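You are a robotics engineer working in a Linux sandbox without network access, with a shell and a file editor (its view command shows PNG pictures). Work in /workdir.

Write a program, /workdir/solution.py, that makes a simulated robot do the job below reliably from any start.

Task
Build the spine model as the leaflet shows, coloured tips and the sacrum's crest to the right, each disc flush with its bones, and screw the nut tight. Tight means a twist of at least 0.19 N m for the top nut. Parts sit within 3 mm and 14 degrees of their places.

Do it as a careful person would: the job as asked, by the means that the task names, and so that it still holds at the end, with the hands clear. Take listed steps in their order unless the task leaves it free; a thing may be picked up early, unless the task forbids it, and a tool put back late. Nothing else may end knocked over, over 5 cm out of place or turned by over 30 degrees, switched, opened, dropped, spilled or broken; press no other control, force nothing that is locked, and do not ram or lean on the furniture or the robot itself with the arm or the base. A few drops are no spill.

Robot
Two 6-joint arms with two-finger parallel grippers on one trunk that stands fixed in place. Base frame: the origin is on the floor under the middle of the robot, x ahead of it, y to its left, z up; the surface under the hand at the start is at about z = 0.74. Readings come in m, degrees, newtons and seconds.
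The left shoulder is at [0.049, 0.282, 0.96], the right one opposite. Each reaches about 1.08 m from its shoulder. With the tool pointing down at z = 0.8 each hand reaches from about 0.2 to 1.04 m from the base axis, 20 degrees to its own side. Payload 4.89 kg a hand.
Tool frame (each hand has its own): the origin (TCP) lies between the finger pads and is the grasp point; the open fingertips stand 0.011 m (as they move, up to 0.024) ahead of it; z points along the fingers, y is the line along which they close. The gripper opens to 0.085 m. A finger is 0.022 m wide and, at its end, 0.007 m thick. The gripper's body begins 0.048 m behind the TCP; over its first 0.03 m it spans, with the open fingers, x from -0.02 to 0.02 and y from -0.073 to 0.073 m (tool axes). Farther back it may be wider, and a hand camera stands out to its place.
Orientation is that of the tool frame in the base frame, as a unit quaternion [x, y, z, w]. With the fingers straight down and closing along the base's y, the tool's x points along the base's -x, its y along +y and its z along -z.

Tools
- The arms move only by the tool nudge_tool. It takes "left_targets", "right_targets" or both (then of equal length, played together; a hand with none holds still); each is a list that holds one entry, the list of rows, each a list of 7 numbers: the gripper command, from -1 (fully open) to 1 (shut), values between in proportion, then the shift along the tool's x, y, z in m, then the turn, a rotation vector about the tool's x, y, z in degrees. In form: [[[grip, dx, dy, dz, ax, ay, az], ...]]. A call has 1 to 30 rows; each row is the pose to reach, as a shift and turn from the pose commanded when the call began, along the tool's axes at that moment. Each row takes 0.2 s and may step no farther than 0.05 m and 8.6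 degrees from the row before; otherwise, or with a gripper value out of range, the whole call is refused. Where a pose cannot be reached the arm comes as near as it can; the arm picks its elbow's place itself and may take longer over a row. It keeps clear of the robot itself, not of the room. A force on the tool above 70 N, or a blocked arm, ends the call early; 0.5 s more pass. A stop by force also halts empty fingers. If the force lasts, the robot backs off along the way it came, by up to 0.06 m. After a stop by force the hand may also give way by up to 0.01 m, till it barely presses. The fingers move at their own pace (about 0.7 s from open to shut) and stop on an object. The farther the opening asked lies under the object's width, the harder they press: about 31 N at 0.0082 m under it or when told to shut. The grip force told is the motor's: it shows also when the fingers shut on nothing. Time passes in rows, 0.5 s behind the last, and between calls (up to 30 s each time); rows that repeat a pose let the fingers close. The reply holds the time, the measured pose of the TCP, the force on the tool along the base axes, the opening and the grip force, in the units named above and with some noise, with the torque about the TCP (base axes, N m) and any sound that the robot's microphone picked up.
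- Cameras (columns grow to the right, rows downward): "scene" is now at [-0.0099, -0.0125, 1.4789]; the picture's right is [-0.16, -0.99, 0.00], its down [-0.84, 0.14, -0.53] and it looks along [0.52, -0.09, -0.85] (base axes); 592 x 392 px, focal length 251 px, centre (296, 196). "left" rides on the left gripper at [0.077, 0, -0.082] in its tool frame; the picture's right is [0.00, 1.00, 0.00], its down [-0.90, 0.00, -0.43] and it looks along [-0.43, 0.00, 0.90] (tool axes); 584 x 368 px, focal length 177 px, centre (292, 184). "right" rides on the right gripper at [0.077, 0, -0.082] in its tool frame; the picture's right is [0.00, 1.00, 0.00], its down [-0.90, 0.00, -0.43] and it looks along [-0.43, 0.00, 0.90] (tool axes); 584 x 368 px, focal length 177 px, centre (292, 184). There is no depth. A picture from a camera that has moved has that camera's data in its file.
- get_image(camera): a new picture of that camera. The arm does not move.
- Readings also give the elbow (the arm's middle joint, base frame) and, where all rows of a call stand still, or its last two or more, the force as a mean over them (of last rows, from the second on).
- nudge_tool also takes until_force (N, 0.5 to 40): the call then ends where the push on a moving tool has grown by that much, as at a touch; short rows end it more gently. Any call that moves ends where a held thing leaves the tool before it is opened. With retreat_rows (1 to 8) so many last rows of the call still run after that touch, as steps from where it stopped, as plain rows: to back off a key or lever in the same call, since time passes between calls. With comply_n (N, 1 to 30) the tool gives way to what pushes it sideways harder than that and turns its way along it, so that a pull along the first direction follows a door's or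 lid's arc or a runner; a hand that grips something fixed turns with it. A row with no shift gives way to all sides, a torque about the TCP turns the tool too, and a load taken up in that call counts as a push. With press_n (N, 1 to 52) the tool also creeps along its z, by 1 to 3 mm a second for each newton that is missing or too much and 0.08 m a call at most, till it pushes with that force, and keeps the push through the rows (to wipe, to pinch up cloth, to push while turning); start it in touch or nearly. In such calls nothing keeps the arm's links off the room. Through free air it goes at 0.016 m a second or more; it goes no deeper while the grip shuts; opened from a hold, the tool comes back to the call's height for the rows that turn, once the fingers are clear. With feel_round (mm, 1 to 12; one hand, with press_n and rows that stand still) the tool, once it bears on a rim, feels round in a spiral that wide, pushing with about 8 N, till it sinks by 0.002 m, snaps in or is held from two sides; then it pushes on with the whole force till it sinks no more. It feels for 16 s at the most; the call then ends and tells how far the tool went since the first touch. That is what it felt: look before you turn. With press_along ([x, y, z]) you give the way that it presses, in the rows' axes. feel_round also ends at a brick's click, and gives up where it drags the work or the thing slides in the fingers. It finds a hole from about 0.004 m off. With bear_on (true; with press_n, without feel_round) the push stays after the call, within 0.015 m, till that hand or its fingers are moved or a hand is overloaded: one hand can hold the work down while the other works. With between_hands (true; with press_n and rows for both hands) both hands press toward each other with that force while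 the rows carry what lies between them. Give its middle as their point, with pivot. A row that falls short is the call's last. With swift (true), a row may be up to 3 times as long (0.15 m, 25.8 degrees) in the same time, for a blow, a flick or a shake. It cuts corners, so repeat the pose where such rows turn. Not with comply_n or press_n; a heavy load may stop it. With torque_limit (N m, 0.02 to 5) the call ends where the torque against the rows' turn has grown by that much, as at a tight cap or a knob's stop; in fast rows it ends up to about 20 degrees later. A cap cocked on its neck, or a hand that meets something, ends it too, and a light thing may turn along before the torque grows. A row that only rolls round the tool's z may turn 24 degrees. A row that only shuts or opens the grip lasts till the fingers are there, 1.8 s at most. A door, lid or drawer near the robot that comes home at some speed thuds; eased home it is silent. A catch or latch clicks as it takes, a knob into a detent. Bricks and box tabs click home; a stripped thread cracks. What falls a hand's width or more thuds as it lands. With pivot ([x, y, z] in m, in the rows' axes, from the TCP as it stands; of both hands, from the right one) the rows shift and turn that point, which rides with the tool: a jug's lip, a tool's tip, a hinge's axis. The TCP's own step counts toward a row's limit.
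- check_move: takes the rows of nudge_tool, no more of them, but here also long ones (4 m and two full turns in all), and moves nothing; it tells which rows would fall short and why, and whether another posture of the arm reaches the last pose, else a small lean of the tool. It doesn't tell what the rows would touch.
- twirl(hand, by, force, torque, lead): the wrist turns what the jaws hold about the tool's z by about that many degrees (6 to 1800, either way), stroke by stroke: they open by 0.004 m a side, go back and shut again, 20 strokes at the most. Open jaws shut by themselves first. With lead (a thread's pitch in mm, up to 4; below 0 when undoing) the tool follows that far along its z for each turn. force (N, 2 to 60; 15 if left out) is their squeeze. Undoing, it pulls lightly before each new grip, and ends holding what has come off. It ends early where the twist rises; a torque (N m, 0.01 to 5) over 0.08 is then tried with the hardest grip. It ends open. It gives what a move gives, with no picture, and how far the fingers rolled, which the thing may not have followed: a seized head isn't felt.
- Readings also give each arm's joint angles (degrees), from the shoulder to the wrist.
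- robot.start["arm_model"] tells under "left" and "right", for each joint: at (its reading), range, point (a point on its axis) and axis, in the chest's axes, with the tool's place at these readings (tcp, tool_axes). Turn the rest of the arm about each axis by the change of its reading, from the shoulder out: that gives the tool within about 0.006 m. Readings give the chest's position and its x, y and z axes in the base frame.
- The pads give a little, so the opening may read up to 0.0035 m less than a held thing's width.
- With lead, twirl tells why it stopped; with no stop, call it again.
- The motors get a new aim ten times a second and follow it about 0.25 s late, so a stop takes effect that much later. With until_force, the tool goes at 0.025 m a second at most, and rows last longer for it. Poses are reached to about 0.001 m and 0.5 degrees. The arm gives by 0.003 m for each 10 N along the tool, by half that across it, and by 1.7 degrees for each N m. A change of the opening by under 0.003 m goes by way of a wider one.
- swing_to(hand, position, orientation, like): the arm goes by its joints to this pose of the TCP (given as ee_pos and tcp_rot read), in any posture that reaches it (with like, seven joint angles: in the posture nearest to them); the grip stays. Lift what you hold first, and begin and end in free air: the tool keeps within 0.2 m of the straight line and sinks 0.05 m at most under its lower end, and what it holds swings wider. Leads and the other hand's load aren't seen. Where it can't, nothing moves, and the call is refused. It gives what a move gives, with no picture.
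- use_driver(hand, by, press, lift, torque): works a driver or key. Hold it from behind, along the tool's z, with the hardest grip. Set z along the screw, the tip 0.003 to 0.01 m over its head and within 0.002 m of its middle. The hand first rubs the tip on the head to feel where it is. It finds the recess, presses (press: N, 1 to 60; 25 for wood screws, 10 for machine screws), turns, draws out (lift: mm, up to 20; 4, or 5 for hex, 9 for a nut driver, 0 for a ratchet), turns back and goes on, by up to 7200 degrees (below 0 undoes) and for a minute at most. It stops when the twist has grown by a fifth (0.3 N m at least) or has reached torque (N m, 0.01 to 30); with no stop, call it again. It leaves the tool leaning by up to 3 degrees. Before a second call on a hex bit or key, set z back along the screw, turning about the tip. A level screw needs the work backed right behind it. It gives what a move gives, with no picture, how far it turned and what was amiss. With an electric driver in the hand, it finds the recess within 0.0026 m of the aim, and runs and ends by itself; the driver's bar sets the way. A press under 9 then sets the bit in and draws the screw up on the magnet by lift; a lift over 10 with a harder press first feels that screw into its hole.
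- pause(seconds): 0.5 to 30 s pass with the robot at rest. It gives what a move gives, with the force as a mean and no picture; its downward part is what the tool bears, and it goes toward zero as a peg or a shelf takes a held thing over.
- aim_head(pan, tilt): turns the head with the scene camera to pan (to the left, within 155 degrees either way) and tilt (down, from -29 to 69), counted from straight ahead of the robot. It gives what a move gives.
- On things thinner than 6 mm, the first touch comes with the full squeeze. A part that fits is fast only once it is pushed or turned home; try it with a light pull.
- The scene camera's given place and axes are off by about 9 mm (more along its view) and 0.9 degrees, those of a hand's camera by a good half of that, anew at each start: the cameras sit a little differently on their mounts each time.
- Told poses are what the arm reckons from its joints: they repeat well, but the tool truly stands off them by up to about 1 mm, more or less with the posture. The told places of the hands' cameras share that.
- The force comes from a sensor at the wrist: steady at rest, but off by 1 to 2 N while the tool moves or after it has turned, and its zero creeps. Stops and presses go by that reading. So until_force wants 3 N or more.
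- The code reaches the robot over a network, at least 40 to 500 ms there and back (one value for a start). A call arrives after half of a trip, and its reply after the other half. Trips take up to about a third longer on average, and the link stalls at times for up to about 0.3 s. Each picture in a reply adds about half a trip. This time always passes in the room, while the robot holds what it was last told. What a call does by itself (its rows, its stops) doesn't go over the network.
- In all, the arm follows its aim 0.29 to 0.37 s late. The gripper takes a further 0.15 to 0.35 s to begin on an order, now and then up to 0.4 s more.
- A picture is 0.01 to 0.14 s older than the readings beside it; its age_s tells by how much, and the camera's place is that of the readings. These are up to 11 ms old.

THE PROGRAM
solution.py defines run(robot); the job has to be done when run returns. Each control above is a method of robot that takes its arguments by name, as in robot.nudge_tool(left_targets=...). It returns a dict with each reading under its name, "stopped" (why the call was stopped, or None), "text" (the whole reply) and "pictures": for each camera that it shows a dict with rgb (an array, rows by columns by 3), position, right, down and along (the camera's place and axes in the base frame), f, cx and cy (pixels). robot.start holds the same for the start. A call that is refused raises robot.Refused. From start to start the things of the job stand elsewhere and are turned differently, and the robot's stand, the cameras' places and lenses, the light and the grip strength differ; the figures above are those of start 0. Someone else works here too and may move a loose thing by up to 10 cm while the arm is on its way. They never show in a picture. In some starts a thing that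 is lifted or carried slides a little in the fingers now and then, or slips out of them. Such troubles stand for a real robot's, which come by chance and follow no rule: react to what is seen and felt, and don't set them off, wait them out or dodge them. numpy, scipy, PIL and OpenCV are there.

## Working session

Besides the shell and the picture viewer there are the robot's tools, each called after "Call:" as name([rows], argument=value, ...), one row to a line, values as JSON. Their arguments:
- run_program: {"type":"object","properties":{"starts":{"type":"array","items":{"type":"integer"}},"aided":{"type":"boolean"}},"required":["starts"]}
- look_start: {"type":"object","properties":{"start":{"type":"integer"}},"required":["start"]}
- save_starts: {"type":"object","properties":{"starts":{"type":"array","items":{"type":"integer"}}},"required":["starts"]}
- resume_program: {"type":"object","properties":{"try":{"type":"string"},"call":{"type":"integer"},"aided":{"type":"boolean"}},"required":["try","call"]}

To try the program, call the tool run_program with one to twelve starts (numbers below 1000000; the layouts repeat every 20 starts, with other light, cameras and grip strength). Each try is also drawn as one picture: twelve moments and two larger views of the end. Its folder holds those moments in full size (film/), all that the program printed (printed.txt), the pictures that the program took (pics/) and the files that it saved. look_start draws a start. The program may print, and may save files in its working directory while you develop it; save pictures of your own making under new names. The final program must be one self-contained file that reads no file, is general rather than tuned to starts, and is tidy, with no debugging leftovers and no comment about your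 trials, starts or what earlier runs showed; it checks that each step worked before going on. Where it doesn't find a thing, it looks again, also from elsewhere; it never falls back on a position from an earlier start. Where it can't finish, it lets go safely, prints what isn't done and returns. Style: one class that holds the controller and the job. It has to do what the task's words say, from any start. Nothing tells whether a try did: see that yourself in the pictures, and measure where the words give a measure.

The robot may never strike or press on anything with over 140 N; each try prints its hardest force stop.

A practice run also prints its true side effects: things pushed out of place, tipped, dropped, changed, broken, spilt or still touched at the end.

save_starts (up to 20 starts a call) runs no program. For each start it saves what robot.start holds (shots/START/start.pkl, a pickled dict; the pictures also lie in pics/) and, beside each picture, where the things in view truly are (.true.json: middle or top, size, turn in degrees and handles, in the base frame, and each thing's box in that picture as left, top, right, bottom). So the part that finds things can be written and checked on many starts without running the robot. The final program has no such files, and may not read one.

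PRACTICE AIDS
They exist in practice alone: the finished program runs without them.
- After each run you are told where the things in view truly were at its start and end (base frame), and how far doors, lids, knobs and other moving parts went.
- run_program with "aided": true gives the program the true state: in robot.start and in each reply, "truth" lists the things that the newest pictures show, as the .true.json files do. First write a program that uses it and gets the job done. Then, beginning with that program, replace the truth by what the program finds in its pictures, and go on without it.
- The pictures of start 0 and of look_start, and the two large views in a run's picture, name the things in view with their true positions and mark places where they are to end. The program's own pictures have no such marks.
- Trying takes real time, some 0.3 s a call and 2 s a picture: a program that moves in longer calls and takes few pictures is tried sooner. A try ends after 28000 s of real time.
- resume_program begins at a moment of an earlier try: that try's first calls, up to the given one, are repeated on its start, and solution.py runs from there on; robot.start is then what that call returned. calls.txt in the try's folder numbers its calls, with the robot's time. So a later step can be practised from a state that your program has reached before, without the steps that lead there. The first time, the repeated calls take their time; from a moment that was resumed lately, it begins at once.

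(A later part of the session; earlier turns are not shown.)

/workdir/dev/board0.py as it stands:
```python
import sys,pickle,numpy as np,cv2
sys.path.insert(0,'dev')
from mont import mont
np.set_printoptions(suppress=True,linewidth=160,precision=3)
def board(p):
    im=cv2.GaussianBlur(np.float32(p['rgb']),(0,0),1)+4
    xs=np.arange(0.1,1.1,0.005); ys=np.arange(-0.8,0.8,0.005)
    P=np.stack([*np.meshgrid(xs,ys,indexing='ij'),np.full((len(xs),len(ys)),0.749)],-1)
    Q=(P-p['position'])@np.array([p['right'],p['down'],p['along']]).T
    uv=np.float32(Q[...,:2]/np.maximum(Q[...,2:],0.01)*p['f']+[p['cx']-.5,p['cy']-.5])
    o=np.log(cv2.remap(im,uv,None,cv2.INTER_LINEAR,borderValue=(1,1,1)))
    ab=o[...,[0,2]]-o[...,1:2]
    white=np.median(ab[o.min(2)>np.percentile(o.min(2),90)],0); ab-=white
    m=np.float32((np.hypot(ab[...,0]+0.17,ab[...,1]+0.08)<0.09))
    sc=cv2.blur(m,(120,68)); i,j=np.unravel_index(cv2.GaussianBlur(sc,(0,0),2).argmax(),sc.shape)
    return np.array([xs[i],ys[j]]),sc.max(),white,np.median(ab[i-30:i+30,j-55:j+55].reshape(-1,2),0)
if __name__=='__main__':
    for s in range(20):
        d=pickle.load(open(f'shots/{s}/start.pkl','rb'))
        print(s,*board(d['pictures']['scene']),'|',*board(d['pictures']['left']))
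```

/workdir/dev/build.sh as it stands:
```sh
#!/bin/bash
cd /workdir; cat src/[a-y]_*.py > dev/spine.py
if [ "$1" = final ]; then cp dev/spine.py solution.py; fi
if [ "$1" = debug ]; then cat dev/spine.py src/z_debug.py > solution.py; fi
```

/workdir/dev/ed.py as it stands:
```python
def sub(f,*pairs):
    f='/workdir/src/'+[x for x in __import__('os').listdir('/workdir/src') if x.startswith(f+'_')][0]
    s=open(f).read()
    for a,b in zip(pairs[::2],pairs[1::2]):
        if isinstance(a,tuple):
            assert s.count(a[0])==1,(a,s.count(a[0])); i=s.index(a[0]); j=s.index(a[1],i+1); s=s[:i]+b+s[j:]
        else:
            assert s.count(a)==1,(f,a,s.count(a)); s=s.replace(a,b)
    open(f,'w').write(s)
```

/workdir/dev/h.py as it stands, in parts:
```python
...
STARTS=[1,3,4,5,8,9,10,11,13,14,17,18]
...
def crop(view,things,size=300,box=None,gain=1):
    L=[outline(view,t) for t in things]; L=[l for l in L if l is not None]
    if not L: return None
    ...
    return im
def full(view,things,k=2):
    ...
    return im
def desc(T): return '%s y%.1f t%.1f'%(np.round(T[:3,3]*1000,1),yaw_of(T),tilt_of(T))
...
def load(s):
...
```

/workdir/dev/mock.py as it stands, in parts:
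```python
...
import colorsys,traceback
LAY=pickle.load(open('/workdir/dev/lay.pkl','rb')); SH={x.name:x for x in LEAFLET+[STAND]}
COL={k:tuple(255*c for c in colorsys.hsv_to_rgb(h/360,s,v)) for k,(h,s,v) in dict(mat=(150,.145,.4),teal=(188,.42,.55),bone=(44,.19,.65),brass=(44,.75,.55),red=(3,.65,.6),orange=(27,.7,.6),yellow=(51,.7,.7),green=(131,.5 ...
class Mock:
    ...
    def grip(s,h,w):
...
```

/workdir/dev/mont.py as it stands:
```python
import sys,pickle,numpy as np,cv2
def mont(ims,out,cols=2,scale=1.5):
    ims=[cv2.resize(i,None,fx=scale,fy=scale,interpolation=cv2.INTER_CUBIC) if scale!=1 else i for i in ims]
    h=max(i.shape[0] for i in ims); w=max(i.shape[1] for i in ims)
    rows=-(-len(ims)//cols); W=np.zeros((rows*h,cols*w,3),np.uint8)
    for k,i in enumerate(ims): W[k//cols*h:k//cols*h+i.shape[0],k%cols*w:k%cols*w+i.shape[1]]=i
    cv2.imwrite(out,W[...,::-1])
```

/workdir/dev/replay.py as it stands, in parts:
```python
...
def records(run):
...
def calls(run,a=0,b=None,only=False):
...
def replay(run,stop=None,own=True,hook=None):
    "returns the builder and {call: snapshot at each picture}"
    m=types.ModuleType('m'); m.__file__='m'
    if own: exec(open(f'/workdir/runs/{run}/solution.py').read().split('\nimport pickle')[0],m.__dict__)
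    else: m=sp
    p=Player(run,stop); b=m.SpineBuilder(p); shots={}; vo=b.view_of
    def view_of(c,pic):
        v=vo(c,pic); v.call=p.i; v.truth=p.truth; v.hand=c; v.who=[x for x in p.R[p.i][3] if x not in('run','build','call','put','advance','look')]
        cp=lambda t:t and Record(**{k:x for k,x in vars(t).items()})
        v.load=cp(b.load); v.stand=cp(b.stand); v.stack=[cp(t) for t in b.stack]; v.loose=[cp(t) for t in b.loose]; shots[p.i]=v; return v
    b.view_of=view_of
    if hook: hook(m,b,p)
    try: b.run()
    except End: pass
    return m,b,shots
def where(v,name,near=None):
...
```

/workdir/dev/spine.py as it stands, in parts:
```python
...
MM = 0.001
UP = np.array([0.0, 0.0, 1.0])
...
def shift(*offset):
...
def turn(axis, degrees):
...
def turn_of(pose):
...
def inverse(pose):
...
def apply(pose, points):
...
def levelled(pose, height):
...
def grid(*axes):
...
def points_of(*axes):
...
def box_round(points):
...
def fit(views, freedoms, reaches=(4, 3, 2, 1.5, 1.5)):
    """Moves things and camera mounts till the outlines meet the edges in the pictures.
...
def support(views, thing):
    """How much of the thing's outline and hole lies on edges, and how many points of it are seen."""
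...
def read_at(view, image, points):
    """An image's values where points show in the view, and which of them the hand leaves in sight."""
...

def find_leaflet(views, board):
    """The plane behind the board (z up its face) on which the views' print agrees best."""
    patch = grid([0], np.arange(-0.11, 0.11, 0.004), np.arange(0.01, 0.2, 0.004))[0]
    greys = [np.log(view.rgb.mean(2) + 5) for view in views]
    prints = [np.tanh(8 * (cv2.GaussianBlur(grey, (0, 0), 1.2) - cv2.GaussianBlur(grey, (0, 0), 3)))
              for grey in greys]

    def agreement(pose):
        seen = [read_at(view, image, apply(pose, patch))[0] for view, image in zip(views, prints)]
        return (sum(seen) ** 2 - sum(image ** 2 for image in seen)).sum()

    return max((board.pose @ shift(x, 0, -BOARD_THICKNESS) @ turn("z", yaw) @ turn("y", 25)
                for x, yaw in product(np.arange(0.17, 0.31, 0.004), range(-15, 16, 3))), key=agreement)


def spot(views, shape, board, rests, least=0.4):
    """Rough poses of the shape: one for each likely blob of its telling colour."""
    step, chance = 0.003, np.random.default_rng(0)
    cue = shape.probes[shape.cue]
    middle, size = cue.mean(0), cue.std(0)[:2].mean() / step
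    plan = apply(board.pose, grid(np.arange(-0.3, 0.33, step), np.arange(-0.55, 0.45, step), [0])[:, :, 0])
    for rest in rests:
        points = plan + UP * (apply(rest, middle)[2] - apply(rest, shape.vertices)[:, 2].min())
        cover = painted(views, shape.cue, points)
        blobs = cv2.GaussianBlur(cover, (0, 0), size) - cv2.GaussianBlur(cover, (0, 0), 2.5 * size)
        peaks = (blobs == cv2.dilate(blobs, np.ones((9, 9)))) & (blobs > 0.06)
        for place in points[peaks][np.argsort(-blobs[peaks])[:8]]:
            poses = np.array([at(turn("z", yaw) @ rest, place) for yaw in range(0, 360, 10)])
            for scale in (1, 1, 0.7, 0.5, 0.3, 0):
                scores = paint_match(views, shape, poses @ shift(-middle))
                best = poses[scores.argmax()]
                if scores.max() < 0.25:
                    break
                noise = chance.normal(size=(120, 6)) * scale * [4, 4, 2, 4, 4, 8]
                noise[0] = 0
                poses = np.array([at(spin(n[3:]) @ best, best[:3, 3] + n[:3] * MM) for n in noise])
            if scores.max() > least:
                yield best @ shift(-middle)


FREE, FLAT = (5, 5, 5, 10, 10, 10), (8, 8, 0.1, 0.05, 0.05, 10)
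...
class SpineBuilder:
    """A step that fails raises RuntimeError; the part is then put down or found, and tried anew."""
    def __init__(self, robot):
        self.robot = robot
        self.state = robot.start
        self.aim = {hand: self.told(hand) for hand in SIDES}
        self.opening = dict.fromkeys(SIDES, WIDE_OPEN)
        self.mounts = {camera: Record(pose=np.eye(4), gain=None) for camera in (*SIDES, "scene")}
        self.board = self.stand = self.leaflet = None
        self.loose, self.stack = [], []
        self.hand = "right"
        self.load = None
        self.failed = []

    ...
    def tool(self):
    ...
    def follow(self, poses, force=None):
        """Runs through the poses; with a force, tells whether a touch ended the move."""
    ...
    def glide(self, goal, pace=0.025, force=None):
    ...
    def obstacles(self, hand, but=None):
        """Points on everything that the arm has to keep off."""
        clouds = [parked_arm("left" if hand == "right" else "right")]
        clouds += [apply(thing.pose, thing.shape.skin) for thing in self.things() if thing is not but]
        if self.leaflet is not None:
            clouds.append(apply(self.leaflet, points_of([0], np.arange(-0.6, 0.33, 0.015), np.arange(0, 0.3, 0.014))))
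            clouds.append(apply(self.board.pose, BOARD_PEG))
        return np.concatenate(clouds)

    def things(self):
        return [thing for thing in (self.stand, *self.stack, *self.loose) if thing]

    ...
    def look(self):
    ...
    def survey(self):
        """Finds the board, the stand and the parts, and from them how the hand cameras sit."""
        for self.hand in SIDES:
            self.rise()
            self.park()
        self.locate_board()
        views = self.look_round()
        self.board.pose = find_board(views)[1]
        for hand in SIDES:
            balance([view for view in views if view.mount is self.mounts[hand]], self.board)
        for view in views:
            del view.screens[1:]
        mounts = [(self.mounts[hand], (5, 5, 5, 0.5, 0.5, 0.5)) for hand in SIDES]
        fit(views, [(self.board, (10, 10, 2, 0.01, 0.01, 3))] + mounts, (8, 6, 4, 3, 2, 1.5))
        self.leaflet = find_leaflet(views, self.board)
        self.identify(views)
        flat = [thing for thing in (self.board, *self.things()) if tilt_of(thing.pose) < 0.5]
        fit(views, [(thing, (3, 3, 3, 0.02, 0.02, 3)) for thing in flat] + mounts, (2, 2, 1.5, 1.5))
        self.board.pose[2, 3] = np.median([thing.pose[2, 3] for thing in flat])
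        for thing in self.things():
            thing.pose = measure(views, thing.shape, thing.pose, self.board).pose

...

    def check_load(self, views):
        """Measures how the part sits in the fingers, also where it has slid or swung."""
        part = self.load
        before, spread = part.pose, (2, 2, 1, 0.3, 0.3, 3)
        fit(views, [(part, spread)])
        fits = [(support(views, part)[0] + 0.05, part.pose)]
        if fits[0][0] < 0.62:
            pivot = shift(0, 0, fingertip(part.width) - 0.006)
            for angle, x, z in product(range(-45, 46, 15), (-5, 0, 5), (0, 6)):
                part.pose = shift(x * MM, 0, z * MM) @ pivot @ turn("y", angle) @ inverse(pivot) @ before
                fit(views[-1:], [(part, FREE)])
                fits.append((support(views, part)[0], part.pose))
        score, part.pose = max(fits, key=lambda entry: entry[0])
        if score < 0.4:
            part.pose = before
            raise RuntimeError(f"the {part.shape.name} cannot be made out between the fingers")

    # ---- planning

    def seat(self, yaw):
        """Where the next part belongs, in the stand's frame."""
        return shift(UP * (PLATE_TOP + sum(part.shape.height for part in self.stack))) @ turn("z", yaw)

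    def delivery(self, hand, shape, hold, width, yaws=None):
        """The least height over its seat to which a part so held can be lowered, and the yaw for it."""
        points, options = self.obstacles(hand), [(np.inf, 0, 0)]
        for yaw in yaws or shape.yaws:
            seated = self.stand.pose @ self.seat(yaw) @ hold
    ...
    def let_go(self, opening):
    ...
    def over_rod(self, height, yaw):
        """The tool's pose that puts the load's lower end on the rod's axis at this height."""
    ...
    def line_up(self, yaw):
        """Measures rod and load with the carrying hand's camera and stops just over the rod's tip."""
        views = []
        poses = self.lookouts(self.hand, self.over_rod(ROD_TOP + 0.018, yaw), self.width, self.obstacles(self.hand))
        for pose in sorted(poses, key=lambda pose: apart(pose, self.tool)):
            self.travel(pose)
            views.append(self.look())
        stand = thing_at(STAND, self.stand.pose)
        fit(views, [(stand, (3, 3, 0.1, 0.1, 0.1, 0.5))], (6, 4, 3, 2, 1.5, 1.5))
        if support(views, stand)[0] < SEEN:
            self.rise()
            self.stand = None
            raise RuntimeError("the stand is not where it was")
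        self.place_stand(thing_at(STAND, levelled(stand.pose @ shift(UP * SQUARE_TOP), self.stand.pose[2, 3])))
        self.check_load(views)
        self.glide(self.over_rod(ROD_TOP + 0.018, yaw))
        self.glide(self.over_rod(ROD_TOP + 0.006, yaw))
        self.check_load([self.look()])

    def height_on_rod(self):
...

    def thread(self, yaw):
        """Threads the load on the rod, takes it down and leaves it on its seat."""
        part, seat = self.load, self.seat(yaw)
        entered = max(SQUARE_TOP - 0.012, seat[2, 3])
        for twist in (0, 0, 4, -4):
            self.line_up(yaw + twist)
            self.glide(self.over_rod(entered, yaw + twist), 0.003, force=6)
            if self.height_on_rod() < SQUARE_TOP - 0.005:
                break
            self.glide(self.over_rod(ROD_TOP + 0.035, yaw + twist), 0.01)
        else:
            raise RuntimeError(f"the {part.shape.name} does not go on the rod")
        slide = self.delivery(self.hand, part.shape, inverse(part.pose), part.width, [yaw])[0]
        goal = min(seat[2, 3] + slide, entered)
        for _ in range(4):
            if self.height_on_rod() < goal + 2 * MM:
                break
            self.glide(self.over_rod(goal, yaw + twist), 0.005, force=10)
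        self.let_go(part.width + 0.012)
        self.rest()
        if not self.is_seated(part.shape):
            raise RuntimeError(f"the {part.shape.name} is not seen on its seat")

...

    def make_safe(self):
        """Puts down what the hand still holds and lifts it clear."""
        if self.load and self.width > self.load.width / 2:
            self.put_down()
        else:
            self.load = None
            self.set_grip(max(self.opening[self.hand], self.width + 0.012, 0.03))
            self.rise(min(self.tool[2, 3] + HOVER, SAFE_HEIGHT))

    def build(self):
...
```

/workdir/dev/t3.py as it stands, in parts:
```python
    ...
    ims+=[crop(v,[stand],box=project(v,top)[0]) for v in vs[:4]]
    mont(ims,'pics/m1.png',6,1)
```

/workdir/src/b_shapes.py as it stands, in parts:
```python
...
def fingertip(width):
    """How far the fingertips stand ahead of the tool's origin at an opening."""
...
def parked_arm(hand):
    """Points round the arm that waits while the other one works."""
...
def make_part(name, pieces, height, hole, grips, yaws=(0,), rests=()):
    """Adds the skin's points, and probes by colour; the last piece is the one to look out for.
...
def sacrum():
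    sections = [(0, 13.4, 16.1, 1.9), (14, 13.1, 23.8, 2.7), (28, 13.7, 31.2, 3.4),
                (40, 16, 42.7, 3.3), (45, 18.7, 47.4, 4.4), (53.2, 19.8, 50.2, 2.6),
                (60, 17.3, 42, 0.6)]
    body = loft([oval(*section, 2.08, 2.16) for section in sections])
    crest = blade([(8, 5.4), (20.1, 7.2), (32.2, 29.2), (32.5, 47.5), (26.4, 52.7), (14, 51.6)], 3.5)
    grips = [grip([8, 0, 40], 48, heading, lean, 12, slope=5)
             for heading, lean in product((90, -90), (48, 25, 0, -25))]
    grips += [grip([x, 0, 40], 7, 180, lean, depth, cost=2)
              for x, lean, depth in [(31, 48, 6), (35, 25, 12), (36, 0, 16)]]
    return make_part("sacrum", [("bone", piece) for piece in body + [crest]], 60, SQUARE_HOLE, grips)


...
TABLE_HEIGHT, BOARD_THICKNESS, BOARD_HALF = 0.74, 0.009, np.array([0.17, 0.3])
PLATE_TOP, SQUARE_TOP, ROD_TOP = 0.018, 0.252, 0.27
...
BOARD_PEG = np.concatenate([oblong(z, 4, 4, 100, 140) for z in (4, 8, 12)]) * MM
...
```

```bash
cd /workdir && python - <<'E'
import re
s=open('/workdir/dev/replay.py').read()
s=s.replace(".read().split('\\nimport pickle')[0],m.__dict__)",".read(),m.__dict__)").replace("b=m.SpineBuilder(p)","b=getattr(m,'X',m.SpineBuilder)(p); m.print=lambda *a,**k:0")
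open('/workdir/dev/replay.py','w').write(s)
E
cat > /tmp/b.py <<'E'
import sys; sys.path.insert(0,'/workdir/dev')
from replay import *
np.set_printoptions(precision=1)
def hook(m,b,p):
    cl=b.check_load
    def check_load(V):
        try: cl(V)
        finally:
            W=V[-1].tool@b.load.pose; t=where(V[-1],'sacrum')[0]
            if b.load.shape.name=='sacrum': print(p.i,'%.2f'%m.support(V,b.load)[0],turn_of(levelled(W,0).T@W)[:2],'est-true',(apply(W,np.array([.0077,0,.03]))-t[0])*1000,t[1:],b.width)
    b.check_load=check_load
m,b,S=replay('012_start3',hook=hook)
L=[v for v in S.values() if v.load]
ims=[crop(v,[v.load]) for v in L[:2]+L[-4:]]
R=records('012_start9'); i=[k for k,x in enumerate(R) if 'make_safe' in x[3]][0]; calls('012_start9',i-4,i)
m,b,S=replay('012_start9',150,hook=hook)
mont(ims,'pics/m1.png',6,1)
calls('012_start3',L[-5].call+8,L[-2].call)
E
OMP_NUM_THREADS=1 python /tmp/b.py
```

```text
73 0.77 [ 0.4 -0. ] est-true [ 0.7 -1.1 -1.3] (-136.0, 0) 0.0479
84 0.80 [ 0.6 -0.1] est-true [ 0.  -0.5 -2.4] (-90.0, 0) 0.0479
88 0.78 [0.1 0.3] est-true [ 0.7 -0.  -2. ] (-90.0, 1) 0.0479
117 0.78 [0.1 0.2] est-true [ 0.4 -0.5 -2.2] (-90.0, 1) 0.0479
121 0.77 [-0.4  0.1] est-true [ 0.  -0.4 -2.4] (-90.0, 1) 0.0479
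138 0.79 [-0.2 -0.2] est-true [ 0.5 -0.1 -1.8] (-90.0, 1) 0.0479
142 0.77 [-0.2 -0.3] est-true [-0.  -0.7 -2.2] (-90.0, 1) 0.0479
159 0.78 [ 0.1 -0.1] est-true [ 0.3 -1.  -2.1] (-90.0, 1) 0.0479
163 0.78 [0.1 0.2] est-true [ 0.8 -1.2 -2. ] (-90.0, 1) 0.0479
173 0.20 [-0.4  0.4] est-true [-2.9  5.7 26.2] (-91.0, 6) 0.0371
177 0.51 [-17.3  -4.4] est-true [ -4.3 -10.   23.6] (-1.0, 5) 0.0371
69 get_image pick_up>look 
70 102.5 r pick_up>glide [606.3  48.9 846.6] F [-5.0, -1.0, 0.6] w 0.0273   
71 105.0 r pick_up>glide [606.2  48.8 809.3] F [0.5, -1.0, -0.4] w 0.0273 stopped in row 9 (right hand): the force on the tool changed by as much as was asked; the commanded pose now l  
72 106.4 r pick_up>glide [605.5  48.7 872. ] F [0.2, -1.3, -1.5] w 0.0273   
139 0.68 [-0.1 -0. ] est-true [ 0.5 -1.4 -0.4] (101.0, 0) 0.0481
143 0.71 [ 0.1 -0.4] est-true [-0.8 -1.1  0. ] (1.0, 1) 0.0481
167 278.2 l thread>thread>line_up>line_up>travel [ 382.9   83.2 1077.2] F [0.4, -0.2, -1.1] w 0.0371   
168 279.4 l thread>thread>line_up>line_up>look>rest [ 383.    83.2 1077. ] F [0.6, 0.1, -1.2] w 0.0371   
169 get_image thread>thread>line_up>line_up>look 
170 check_move thread>thread>line_up>line_up>travel>reaches 
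171 282.7 l thread>thread>line_up>line_up>travel [ 381.7 -130.5 1092.5] F [0.6, -0.2, -0.6] w 0.0371   
172 283.9 l thread>thread>line_up>line_up>look>rest [ 381.8 -130.5 1092.2] F [0.6, 0.1, -1.0] w 0.0371   
```

View /workdir/pics/m1.png

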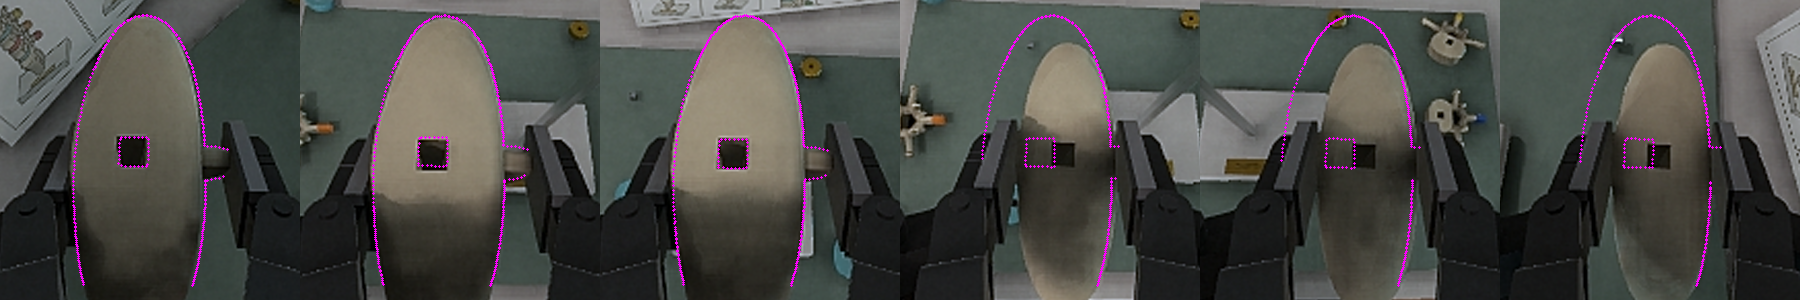

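```bash
cd /workdir && python dev/replay.py 012_start3 162 167 | cut -c1-170; python dev/replay.py 012_start3 96 110 | cut -c1-110; cat > /tmp/b.py <<'E'
import sys; sys.path.insert(0,'/workdir/dev')
from replay import *
np.set_printoptions(precision=1)
m,b,S=replay('012_start9',71)
v=S[69]; t=[p for p in b.loose if p.shape.name=='sacrum'][0]; print(desc(t.pose),where(v,'sacrum'),desc(b.tool))
g=inverse(t.pose)@shift(0,0,.8093-.8466)@b.tool; print(apply(g,np.array([[11,0,23.7],[-11,0,23.7],[20,0,-14]])*MM)*1000)
mont([full(v,[t],2)[300:,350:850]],'pics/m1.png',1,1)
E
OMP_NUM_THREADS=1 python /tmp/b.py
```

```text
162 271.6 l thread>thread>line_up>line_up>look>rest [ 456.3  -22.4 1074.9] F [-0.2, 0.5, -0.7] w 0.0479   
163 get_image thread>thread>line_up>line_up>look 
164 274.6 l thread>thread>glide [ 455.7  -21.7 1055.4] F [-1.3, 2.4, 3.7] w 0.0371 stopped in row 10 (left hand): the force on the tool changed by as much as was asked; t
165 276.4 l thread>thread>glide [ 457.4  -23.2 1101.4] F [0.2, -0.1, -1.6] w 0.0371   
166 check_move thread>thread>line_up>line_up>travel>reaches 
96 155.8 l thread>poke>glide [ 457.5  -22.3 1046.6] F [2.2, -0.3, -1.5] w 0.0479 stopped in row 29 (left hand)
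97 157.8 l thread>poke>glide [ 457.5  -22.6 1072.2] F [0.1, -0.2, -1.6] w 0.0479   
98 158.9 l thread>poke>glide [ 458.6  -22.3 1072.6] F [0.2, 0.1, -0.9] w 0.0479   
99 165.7 l thread>poke>glide [ 458.6  -22.7 1043.2] F [0.2, 0.0, -0.8] w 0.0479   
100 167.7 l thread>poke>glide [ 458.5  -22.6 1072.8] F [0.1, 0.2, -1.4] w 0.0479   
101 168.7 l thread>poke>glide [ 459.5  -22.4 1072.5] F [-0.2, 0.2, -1.1] w 0.0479   
102 175.3 l thread>poke>glide [ 458.8  -22.6 1046.4] F [-0.8, -0.1, -1.0] w 0.0479 stopped in row 30 (left han
103 177.4 l thread>poke>glide [ 460.1  -22.6 1072.9] F [0.0, -0.1, -1.2] w 0.0479   
104 178.4 l thread>poke>glide [ 455.9  -22.8 1072.6] F [0.6, -0.4, -1.1] w 0.0479   
105 184.9 l thread>poke>glide [ 457.   -22.4 1048. ] F [0.8, 0.2, 0.9] w 0.0479 stopped in row 29 (left hand):
106 186.7 l thread>poke>glide [ 455.   -22.4 1072. ] F [-0.7, -0.3, -1.4] w 0.0479   
107 187.7 l thread>poke>glide [ 453.9  -22.4 1072. ] F [-0.4, 0.4, -1.1] w 0.0479   
108 190.5 l thread>poke>glide [ 454.6  -22.4 1065.3] F [0.0, -0.1, 1.1] w 0.0479 stopped in row 11 (left hand)
109 191.7 l thread>poke>glide [ 454.5  -22.4 1072. ] F [0.1, -0.1, -1.1] w 0.0479   
[614.    5.1 748.9] y100.3 t0.0 [([0.612, 0.014, 0.779], 100.0, 0)] [606.   49.1 846.2] y100.3 t132.0
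[[19.7 -0.  52.4]
 [34.4 -0.  36. ]
 [41.7 -0.  84.3]]
```

```bash
cd /workdir && python - <<'E'
import json,glob,numpy as np
for s in range(20):
    T={}
    for f in glob.glob(f'shots/{s}/pics/*.true.json'):
        d=json.load(open(f)); d=d if isinstance(d,list) else d.get('things',d)
        for t in d: T[t['name']]=t
    st=T.get('rod stand')
    if not st: continue
    b=np.array(st['centre'][:2])+[.02,0]
    print(s,b.round(2),*[(n[:4],(np.array(T[n]['centre'][:2])-b).round(3).tolist(),T[n]['yaw'],T[n]['size'][:2]) for n in('spine leaflet','machine leaflet') if n in T])
E
```

```text
1 [ 0.64 -0.08]
4 [0.54 0.02]
6 [ 0.64 -0.02]
7 [ 0.54 -0.02]
9 [ 0.49 -0.12] ('spin', [0.319, -0.036], -93.0, [0.42, 0.193])
14 [ 0.58 -0.02]
15 [0.58 0.02]
17 [0.54 0.02]
18 [ 0.58 -0.08]
```

```bash
cd /workdir && python - <<'E'
import sys; sys.path.insert(0,'dev')
from h import *
for s in STARTS:
    T={t['name']:t for t in load(s)[1]}
    st=T.get('rod stand'); b=np.array(st['centre'][:2])+[.02,0]
    print(s,b.round(2),*[(n[:4],(np.array(T[n]['centre'][:2])-b).round(3).tolist(),T[n]['yaw'],T[n]['size'][0]) for n in('spine leaflet','machine leaflet') if n in T])
E
cat dev/mklay.py | head -40
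```

```text
1 [ 0.64 -0.08] ('spin', [0.311, -0.079], -88.0, 0.42)
3 [ 0.49 -0.02] ('spin', [0.332, -0.039], -80.0, 0.42)
4 [0.54 0.02] ('spin', [0.313, 0.02], -91.0, 0.42)
5 [ 0.49 -0.08] ('spin', [0.338, -0.042], -85.0, 0.42)
8 [0.49 0.02] ('spin', [0.304, 0.025], -93.0, 0.42)
9 [ 0.49 -0.12] ('spin', [0.319, -0.036], -93.0, 0.42)
10 [ 0.44 -0.12] ('spin', [0.297, -0.069], -92.0, 0.42)
11 [0.49 0.02] ('spin', [0.344, -0.033], -96.0, 0.42)
13 [ 0.49 -0.08] ('spin', [0.308, -0.072], -84.0, 0.42)
14 [ 0.58 -0.02] ('spin', [0.304, -0.103], -90.0, 0.42)
17 [0.54 0.02] ('spin', [0.337, 0.003], -83.0, 0.42)
18 [ 0.58 -0.08] ('spin', [0.301, 0.079], -92.0, 0.42)
from t2 import *
from layouts import truth
L={}
for s in range(20):
    if s in STARTS:
        V,th,board,mounts=setup(s); S,T=load(s); out=[(t.shape.name,truepose(t.truth)) for t in th]
        for tr in T:
            sh=shape_of(tr,V)
            if sh and tr['tilt']:
                r=min(spot(V,sh,board,[np.eye(4)]),key=lambda r:length(r[:2,3]-tr['centre'][:2])); out.append((sh.name,measure(V,sh,r,board).pose))
    else:
        T=truth(s); out=[]; nd=0
        for t in T:
            if t['name']=='spinal disc': nd+=1; out.append(('red disc' if nd==2 else 'teal disc',truepose(t)))
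            elif shape_of(t,None): out.append((shape_of(t,None).name,truepose(t)))
        if not any(n=='stand' for n,_ in out):
            k=[t['centre'] for t in T if t['name']=='kneading disc' and round(t['centre'][0]*1000)%50==38]; g=[t['centre'] for t in T if t['name']=='idler gear']
            c=np.array(k[0][:2])+[-0.023,0.4] if k else np.array(g[0][:2])+[-0.13,0.385]
            out.append(('stand',shift(*c,.749)@turn('z',-90)@shift(-.012,0,0)))
    lf=[t for t in T if t['name']=='spine leaflet']; st=dict(out)['stand']
    lf=shift(*lf[0]['centre'][:2],.74)@turn('z',lf[0]['yaw']+90) if lf else shift(st[0,3]+.32,st[1,3],.74)
    L[s]=(out,lf@shift(-.0965,0,0)@turn('y',25)); print(s,len(out),end='; ')
pickle.dump(L,open('dev/lay.pkl','wb'))
```

```bash
cd /workdir/dev && cat > /tmp/e.py <<'E'
import sys; sys.path.insert(0,'/workdir/dev')
from ed import sub
sub('b',('    grips = [grip([8, 0, 40], 48','    return make_part("sacrum"'),'''    grips = [grip([8.3, 0, 36], 48, heading, lean, 10, slope=5)
             for heading, lean in product((90, -90), (48, 25, 0, -25))]
    grips += [grip([x, 0, z], 7, 180, lean, 0, cost=2)
              for x, z, lean in [(31, 34, 48), (33.5, 31, 25), (35, 24, 0)]]
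''')
sub('d',('def find_leaflet(','def spot('),'''def find_leaflet(views, board, aside):
    """Points on a leaflet that leans behind the board: on the plane where the views' print agrees."""
    greys = [np.log(view.rgb.mean(2) + 5) for view in views]
    prints = [np.tanh(8 * (cv2.GaussianBlur(grey, (0, 0), 1.2) - cv2.GaussianBlur(grey, (0, 0), 3)))
              for grey in greys]

    def agreement(pose, half):
        patch = apply(pose, grid([0], np.arange(-half, half, 0.004), np.arange(0.01, 0.2, 0.004))[0])
        seen = [read_at(view, image, patch)[0] for view, image in zip(views, prints)]
        return (sum(seen) ** 2 - sum(image ** 2 for image in seen)).sum()

    planes = (board.pose @ shift(x, aside, -BOARD_THICKNESS) @ turn("z", yaw) @ turn("y", 25)
              for x, yaw in product(np.arange(0.16, 0.31, 0.004), range(-15, 16, 3)))
    plane = max(planes, key=lambda pose: agreement(pose, 0.11))
    plane = max((plane @ shift(0, y, 0) for y in np.arange(-0.15, 0.15, 0.01)), key=lambda pose: agreement(pose, 0.2))
    return apply(plane, points_of([0], np.linspace(-0.23, 0.23, 32), np.arange(0, 0.3, 0.014)))


''')
sub('e','self.board = self.stand = self.leaflet = None\n        self.loose, self.stack = [], []','self.board = self.stand = None\n        self.fixtures, self.loose, self.stack = [], [], []',
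('        clouds = [parked_arm(','    def things('),'''        clouds = [apply(thing.pose, thing.shape.skin) for thing in self.things() if thing is not but]
        return np.concatenate([parked_arm("left" if hand == "right" else "right"), *self.fixtures, *clouds])

''',
'self.leaflet = find_leaflet(views, self.board)','self.fixtures = [find_leaflet(views, self.board, aside) for aside in (0, -0.55)]\n        self.fixtures.append(apply(self.board.pose, BOARD_PEG))',
('    def check_load(','    # ---- planning'),'''    def check_load(self, views):
        """Measures how the part sits in the fingers, also where it has slid or swung."""
        part, fits = self.load, []
        before = part.pose

        def attempt(pose, spread, reaches, bonus=0.0):
            part.pose = pose
            fit(views, [(part, spread)], reaches)
            fits.append((support(views, part)[0] + bonus, part.pose))
            return max(score for score, _ in fits) > 0.68

        attempt(before, (2, 2, 1, 0.02, 0.02, 1), (4, 3, 2, 1.5, 1.5), 0.05)
        if not attempt(before, FREE, (6, 4, 3, 2, 1.5)):
            views = views[-1:]
            pivot, fall = shift(0, 0, fingertip(self.width) - 0.006), -self.tool[2, :3]
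            sides = {0, *np.round(np.array([-0.5, 0.5]) * (part.width - self.width), 2)}
            for slide, angle, side in product((0, 6, 13, 21, 30), (0, 15, -15, 35, -35, 60, -60), sides):
                swung = shift(fall * slide * MM + [0, side / 2, 0]) @ pivot @ turn("y", angle) @ inverse(pivot)
                if attempt(swung @ before, FREE, (8, 6, 4, 3, 2, 1.5)):
                    break
        score, part.pose = max(fits, key=lambda entry: entry[0])
        part.width = self.width
        if score < 0.5:
            part.pose = before
            raise RuntimeError(f"the {part.shape.name} cannot be made out between the fingers")

''',
'''        self.glide(self.over_rod(ROD_TOP + 0.006, yaw))
        self.check_load([self.look()])
''','''        self.glide(self.over_rod(ROD_TOP + 0.004, yaw), 0.003, force=4)
''',
('    def thread(','        self.let_go(part.width + 0.012)'),'''    def feel_past(self, height, yaw, pitch, count):
        """Lowers the load past a step in the rod, trying places on a spiral till nothing resists."""
        part, measured = self.load, self.load.pose
        for index in range(count):
            part.pose = measured @ shift(turn("z", 137.5 * index)[:3, 0] * pitch * np.sqrt(index))
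            if not self.follow([self.over_rod(height + step * MM, yaw) for step in (3, *range(3, -9, -1))], force=4):
                return True
        part.pose = measured
        return False

    def thread(self, yaw):
        """Threads the load on the rod, takes it down and leaves it on its seat."""
        part, seat = self.load, self.seat(yaw)
        for twist in (0, 3, -3):
            self.line_up(yaw + twist)
            if self.feel_past(ROD_TOP, yaw + twist, 1.3 * MM, 9):
                self.glide(self.over_rod(SQUARE_TOP + 0.004, yaw + twist), 0.002, force=4)
                if self.feel_past(SQUARE_TOP, yaw + twist, 0.45 * MM, 20):
                    break
            self.glide(shift(UP * (ROD_TOP + 0.018 - self.height_on_rod())) @ self.tool, 0.005)
        else:
            raise RuntimeError(f"the {part.shape.name} does not go on the rod")
        slide = self.delivery(self.hand, part.shape, inverse(part.pose), part.width, [yaw])[0]
        goal = min(seat[2, 3] + max(slide, 1.5 * MM), self.height_on_rod())
        for _ in range(4):
            if self.height_on_rod() < goal + 2 * MM:
                break
            self.glide(self.over_rod(goal, yaw + twist), 0.005, force=10)
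''')
E
python /tmp/e.py; cat >> ../src/z_debug.py <<'E'
E
./build.sh debug; cat > /tmp/b.py <<'E'
import sys; sys.path.insert(0,'/workdir/dev')
from replay import *
for r in('012_start0','012_start3','012_start9'):
    m,b,S=replay(r,62); V=[v for v in S.values() if 'survey' in v.who and v.hand!='scene']; T={t['name']:t for v in V for t in v.truth}
    for a,n in((0,'spine leaflet'),(-.55,'machine leaflet')):
        P=find_leaflet(V,b.board,a); t=T.get(n); print(r,t and (box_round(apply(inverse(shift(t['centre'])@turn('z',t['yaw']+90)),P)).ravel()*1000).round(),t and t['size'])
E
OMP_NUM_THREADS=1 python /tmp/b.py & OMP_NUM_THREADS=1 python mock.py 3; wait
```

```text
--- 3
The spine model is built and its nut is tight.
Lsac:48/1 Ltea:48/1 Rred:51/1 Rred:48/0 Lora:25/18 Ltea:48/5 Ryel:48/1 Ltea:48/5 Lgre:0/6 Ltea:48/1 Rblu:25/1 Rtop:0/-1 | sim 836 cpu 56 pics 85 calls 359
012_start0 [ -97. -263. -133.   43.  201.  134.] [0.42, 0.193, 0.265]
012_start0 None None
012_start3 [ -97. -207. -132.   35.  255.  134.] [0.42, 0.193, 0.265]
012_start3 None None
012_start9 [ -93. -250. -133.   32.  210.  134.] [0.42, 0.193, 0.265]
012_start9 None None
```

```bash
cd /workdir/dev && sed -i 's/np.linspace(-0.23, 0.23, 32)/np.linspace(-0.24, 0.24, 33)/' ../src/d_search.py && ./build.sh debug
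```

```text
(no output)
```

Call:
run_program(starts=[0,3,9,14], aided=true)

```text
start 0: the program ran to its end; ended at 1276 s after 668 calls; force stops 0; side effects: none; picture: runs/013_start0/film.png
truly, at the start (base frame, m): model sacrum middle [0.587, -0.004, 0.779], turned -90.0 degrees; spinal disc middle [0.371, -0.045, 0.754], turned -163.0 degrees; red-tipped vertebra middle [0.351, -0.328, 0.764], turned -170.0 degrees; spinal disc middle [0.558, -0.206, 0.754], turned -123.0 degrees; orange-tipped vertebra middle [0.491, 0.149, 0.764], turned 104.0 degrees; spinal disc middle [0.434, -0.197, 0.754], turned 50.0 degrees; yellow-tipped vertebra middle [0.6, -0.308, 0.764], turned -90.0 degrees; spinal disc middle [0.457, 0.058, 0.754], turned -94.0 degrees; green-tipped vertebra middle [0.339, 0.141, 0.764], turned 75.0 degrees; spinal disc middle [0.621, 0.216, 0.754], turned 139.0 degrees; blue-tipped vertebra middle [0.49, -0.314, 0.764], turned -90.0 degrees; top nut middle [0.583, -0.116, 0.756], turned -169.0 degrees; idler gear middle [0.595, -0.46, 0.75], turned -90.0 degrees; drive gear middle [0.6, -0.55, 0.761], turned -90.0 degrees; machine leaflet middle [0.769, -0.66, 0.873], turned -90.0 degrees; kneading disc middle [0.488, -0.475, 0.751], turned -90.0 degrees
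truly, at the end (base frame, m): model sacrum middle [0.463, -0.072, 0.797], turned -90.0 degrees; spinal disc middle [0.463, -0.063, 0.975], turned 90.0 degrees; red-tipped vertebra middle [0.463, -0.085, 0.852], turned -89.0 degrees; orange-tipped vertebra middle [0.463, -0.082, 0.888], turned -89.0 degrees; yellow-tipped vertebra middle [0.463, -0.081, 0.924], turned -90.0 degrees; spinal disc middle [0.463, -0.063, 0.832], turned 90.0 degrees; green-tipped vertebra middle [0.463, -0.083, 0.96], turned -90.0 degrees; blue-tipped vertebra middle [0.463, -0.087, 0.996], turned -90.0 degrees; top nut middle [0.356, 0.184, 0.756], turned 129.0 degrees; machine housing middle [0.461, -0.66, 0.765], turned -90.0 degrees; massage knob middle [0.341, -0.69, 0.753], turned 90.0 degrees; massage knob middle [0.341, -0.63, 0.753], turned 90.0 degrees; gear motor middle [0.59, -0.64, 0.76], turned -90.0 degrees; drive gear middle [0.6, -0.73, 0.761], turned -90.0 degrees; massage knob middle [0.341, -0.57, 0.753], turned 90.0 degrees
Trying again: the top nut lies differently from what was planned for.
Trying again: the top nut lies differently from what was planned for.
Trying again: the top nut lies differently from what was planned for.
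Trying again: the top nut lies differently from what was planned for.
Trying again: the nut does not go on the thread.
Not done, as no hand can get at the top nut. Still to fit: top nut.

start 3: the program ran to its end; ended at 1205 s after 650 calls; force stops 0; side effects: none; picture: runs/013_start3/film.png
truly, at the start (base frame, m): model sacrum middle [0.604, 0.082, 0.779], turned -136.0 degrees; spinal disc middle [0.386, 0.125, 0.754], turned -107.0 degrees; red-tipped vertebra middle [0.342, -0.308, 0.764], turned 65.0 degrees; spinal disc middle [0.515, -0.16, 0.754], turned -100.0 degrees; orange-tipped vertebra middle [0.477, 0.251, 0.764], turned -85.0 degrees; spinal disc middle [0.412, -0.139, 0.754], turned 81.0 degrees; yellow-tipped vertebra middle [0.609, -0.266, 0.764], turned -24.0 degrees; spinal disc middle [0.465, 0.1, 0.754], turned -60.0 degrees; green-tipped vertebra middle [0.343, 0.245, 0.764], turned 25.0 degrees; spinal disc middle [0.663, 0.256, 0.751], turned -45.0 degrees; blue-tipped vertebra middle [0.49, -0.264, 0.764], turned -90.0 degrees; top nut middle [0.63, -0.106, 0.756], turned -163.0 degrees; idler gear middle [0.595, -0.41, 0.75], turned -90.0 degrees; kneading disc middle [0.488, -0.425, 0.751], turned -90.0 degrees; drive gear middle [0.6, -0.5, 0.761], turned -90.0 degrees; spine leaflet middle [0.817, -0.064, 0.873], turned -80.0 degrees
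truly, at the end (base frame, m): model sacrum middle [0.464, -0.02, 0.797], turned -90.0 degrees; red-tipped vertebra middle [0.464, -0.034, 0.852], turned -90.0 degrees; orange-tipped vertebra middle [0.464, -0.031, 0.888], turned -90.0 degrees; spinal disc middle [0.464, -0.012, 0.976], turned 89.0 degrees; yellow-tipped vertebra middle [0.464, -0.03, 0.924], turned -90.0 degrees; green-tipped vertebra middle [0.464, -0.032, 0.96], turned -91.0 degrees; spinal disc middle [0.464, -0.012, 0.94], turned -87.0 degrees; blue-tipped vertebra middle [0.464, -0.036, 0.996], turned -90.0 degrees; top nut middle [0.464, -0.012, 1.016], turned 127.0 degrees; rod stand middle [0.464, -0.024, 0.884], turned -90.0 degrees; spine kit board middle [0.484, -0.025, 0.75], turned -90.0 degrees; spine leaflet middle [0.817, -0.064, 0.873], turned -80.0 degrees
Trying again: the top nut lies differently from what was planned for.
Not done, as the nut is not tight on the top vertebra. Still to fit: top nut.

start 9: the program ran to its end; ended at 884 s after 555 calls; force stops 0; side effects: none; picture: runs/013_start9/film.png
truly, at the start (base frame, m): model sacrum middle [0.612, 0.014, 0.779], turned 100.0 degrees; spinal disc middle [0.349, -0.048, 0.754], turned 48.0 degrees; red-tipped vertebra middle [0.362, -0.38, 0.764], turned 102.0 degrees; spinal disc middle [0.484, -0.265, 0.754], turned 151.0 degrees; orange-tipped vertebra middle [0.497, 0.177, 0.764], turned 25.0 degrees; spinal disc middle [0.415, -0.26, 0.754], turned -80.0 degrees; yellow-tipped vertebra middle [0.6, -0.358, 0.764], turned -90.0 degrees; spinal disc middle [0.465, 0.0, 0.754], turned -60.0 degrees; green-tipped vertebra middle [0.345, 0.17, 0.767], turned -117.0 degrees; spinal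 disc middle [0.597, 0.19, 0.75], turned -73.0 degrees; blue-tipped vertebra middle [0.49, -0.364, 0.764], turned -90.0 degrees; top nut middle [0.584, -0.211, 0.756], turned 46.0 degrees; idler gear middle [0.595, -0.51, 0.75], turned -90.0 degrees; spine leaflet middle [0.804, -0.161, 0.873], turned -93.0 degrees; rod stand middle [0.465, -0.125, 0.884], turned -90.0 degrees; kneading disc middle [0.488, -0.525, 0.751], turned -90.0 degrees
truly, at the end (base frame, m): model sacrum middle [0.465, -0.121, 0.797], turned -90.0 degrees; spinal disc middle [0.465, -0.113, 0.939], turned -90.0 degrees; red-tipped vertebra middle [0.465, -0.134, 0.852], turned -90.0 degrees; spinal disc middle [0.465, -0.112, 0.868], turned -91.0 degrees; orange-tipped vertebra middle [0.464, -0.132, 0.888], turned -92.0 degrees; yellow-tipped vertebra middle [0.465, -0.131, 0.924], turned -90.0 degrees; spinal disc middle [0.465, -0.113, 0.832], turned -90.0 degrees; green-tipped vertebra middle [0.465, -0.133, 0.96], turned -90.0 degrees; spinal disc middle [0.465, -0.113, 0.975], turned 89.0 degrees; blue-tipped vertebra middle [0.464, -0.136, 0.996], turned -92.0 degrees; top nut middle [0.465, -0.113, 1.02], turned 86.0 degrees
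Not done, as the nut is not tight on the top vertebra. Still to fit: top nut.

start 14: the program ran to its end; ended at 1320 s after 672 calls; force stops 0; side effects: none; picture: runs/013_start14/film.png
truly, at the start (base frame, m): model sacrum middle [0.685, 0.107, 0.779], turned -90.0 degrees; spinal disc middle [0.412, 0.119, 0.753], turned 8.0 degrees; red-tipped vertebra middle [0.439, -0.297, 0.764], turned 66.0 degrees; spinal disc middle [0.615, -0.16, 0.754], turned -100.0 degrees; orange-tipped vertebra middle [0.563, 0.238, 0.764], turned -90.0 degrees; spinal disc middle [0.545, -0.213, 0.754], turned 8.0 degrees; yellow-tipped vertebra middle [0.69, -0.28, 0.764], turned 86.0 degrees; spinal disc middle [0.564, 0.127, 0.754], turned -120.0 degrees; green-tipped vertebra middle [0.436, 0.207, 0.764], turned 9.0 degrees; spinal disc middle [0.708, 0.278, 0.753], turned 123.0 degrees; blue-tipped vertebra middle [0.687, -0.036, 0.764], turned -107.0 degrees; top nut middle [0.68, -0.124, 0.756], turned 86.0 degrees; kneading disc middle [0.47, -0.425, 0.751], turned -90.0 degrees; kneading disc middle [0.588, -0.425, 0.751], turned -90.0 degrees; rod stand middle [0.565, -0.025, 0.884], turned -90.0 degrees; idler gear middle [0.695, -0.41, 0.75], turned -90.0 degrees
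truly, at the end (base frame, m): model sacrum middle [0.565, -0.021, 0.797], turned -89.0 degrees; spinal disc middle [0.565, -0.012, 0.975], turned 89.0 degrees; red-tipped vertebra middle [0.565, -0.034, 0.852], turned -90.0 degrees; orange-tipped vertebra middle [0.565, -0.031, 0.888], turned -91.0 degrees; spinal disc middle [0.565, -0.012, 0.904], turned -90.0 degrees; yellow-tipped vertebra middle [0.565, -0.03, 0.924], turned -90.0 degrees; spinal disc middle [0.565, -0.012, 0.832], turned 91.0 degrees; green-tipped vertebra middle [0.565, -0.032, 0.96], turned -91.0 degrees; spinal disc middle [0.565, -0.013, 0.939], turned 90.0 degrees; blue-tipped vertebra middle [0.565, -0.036, 0.996], turned -91.0 degrees; top nut middle [0.565, -0.013, 1.014], turned 166.0 degrees; rod stand middle [0.565, -0.025, 0.884], turned -90.0 degrees; spine kit board middle [0.585, -0.025, 0.75], turned -90.0 degrees; massage knob middle [0.441, -0.64, 0.753], turned 90.0 degrees; massage knob middle [0.441, -0.58, 0.753], turned 90.0 degrees; machine housing middle [0.561, -0.61, 0.765], turned -90.0 degrees
Trying again: the nut does not go on the thread.
Trying again: the top nut lies differently from what was planned for.
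Not done, as the nut is not tight on the top vertebra. Still to fit: top nut.
```

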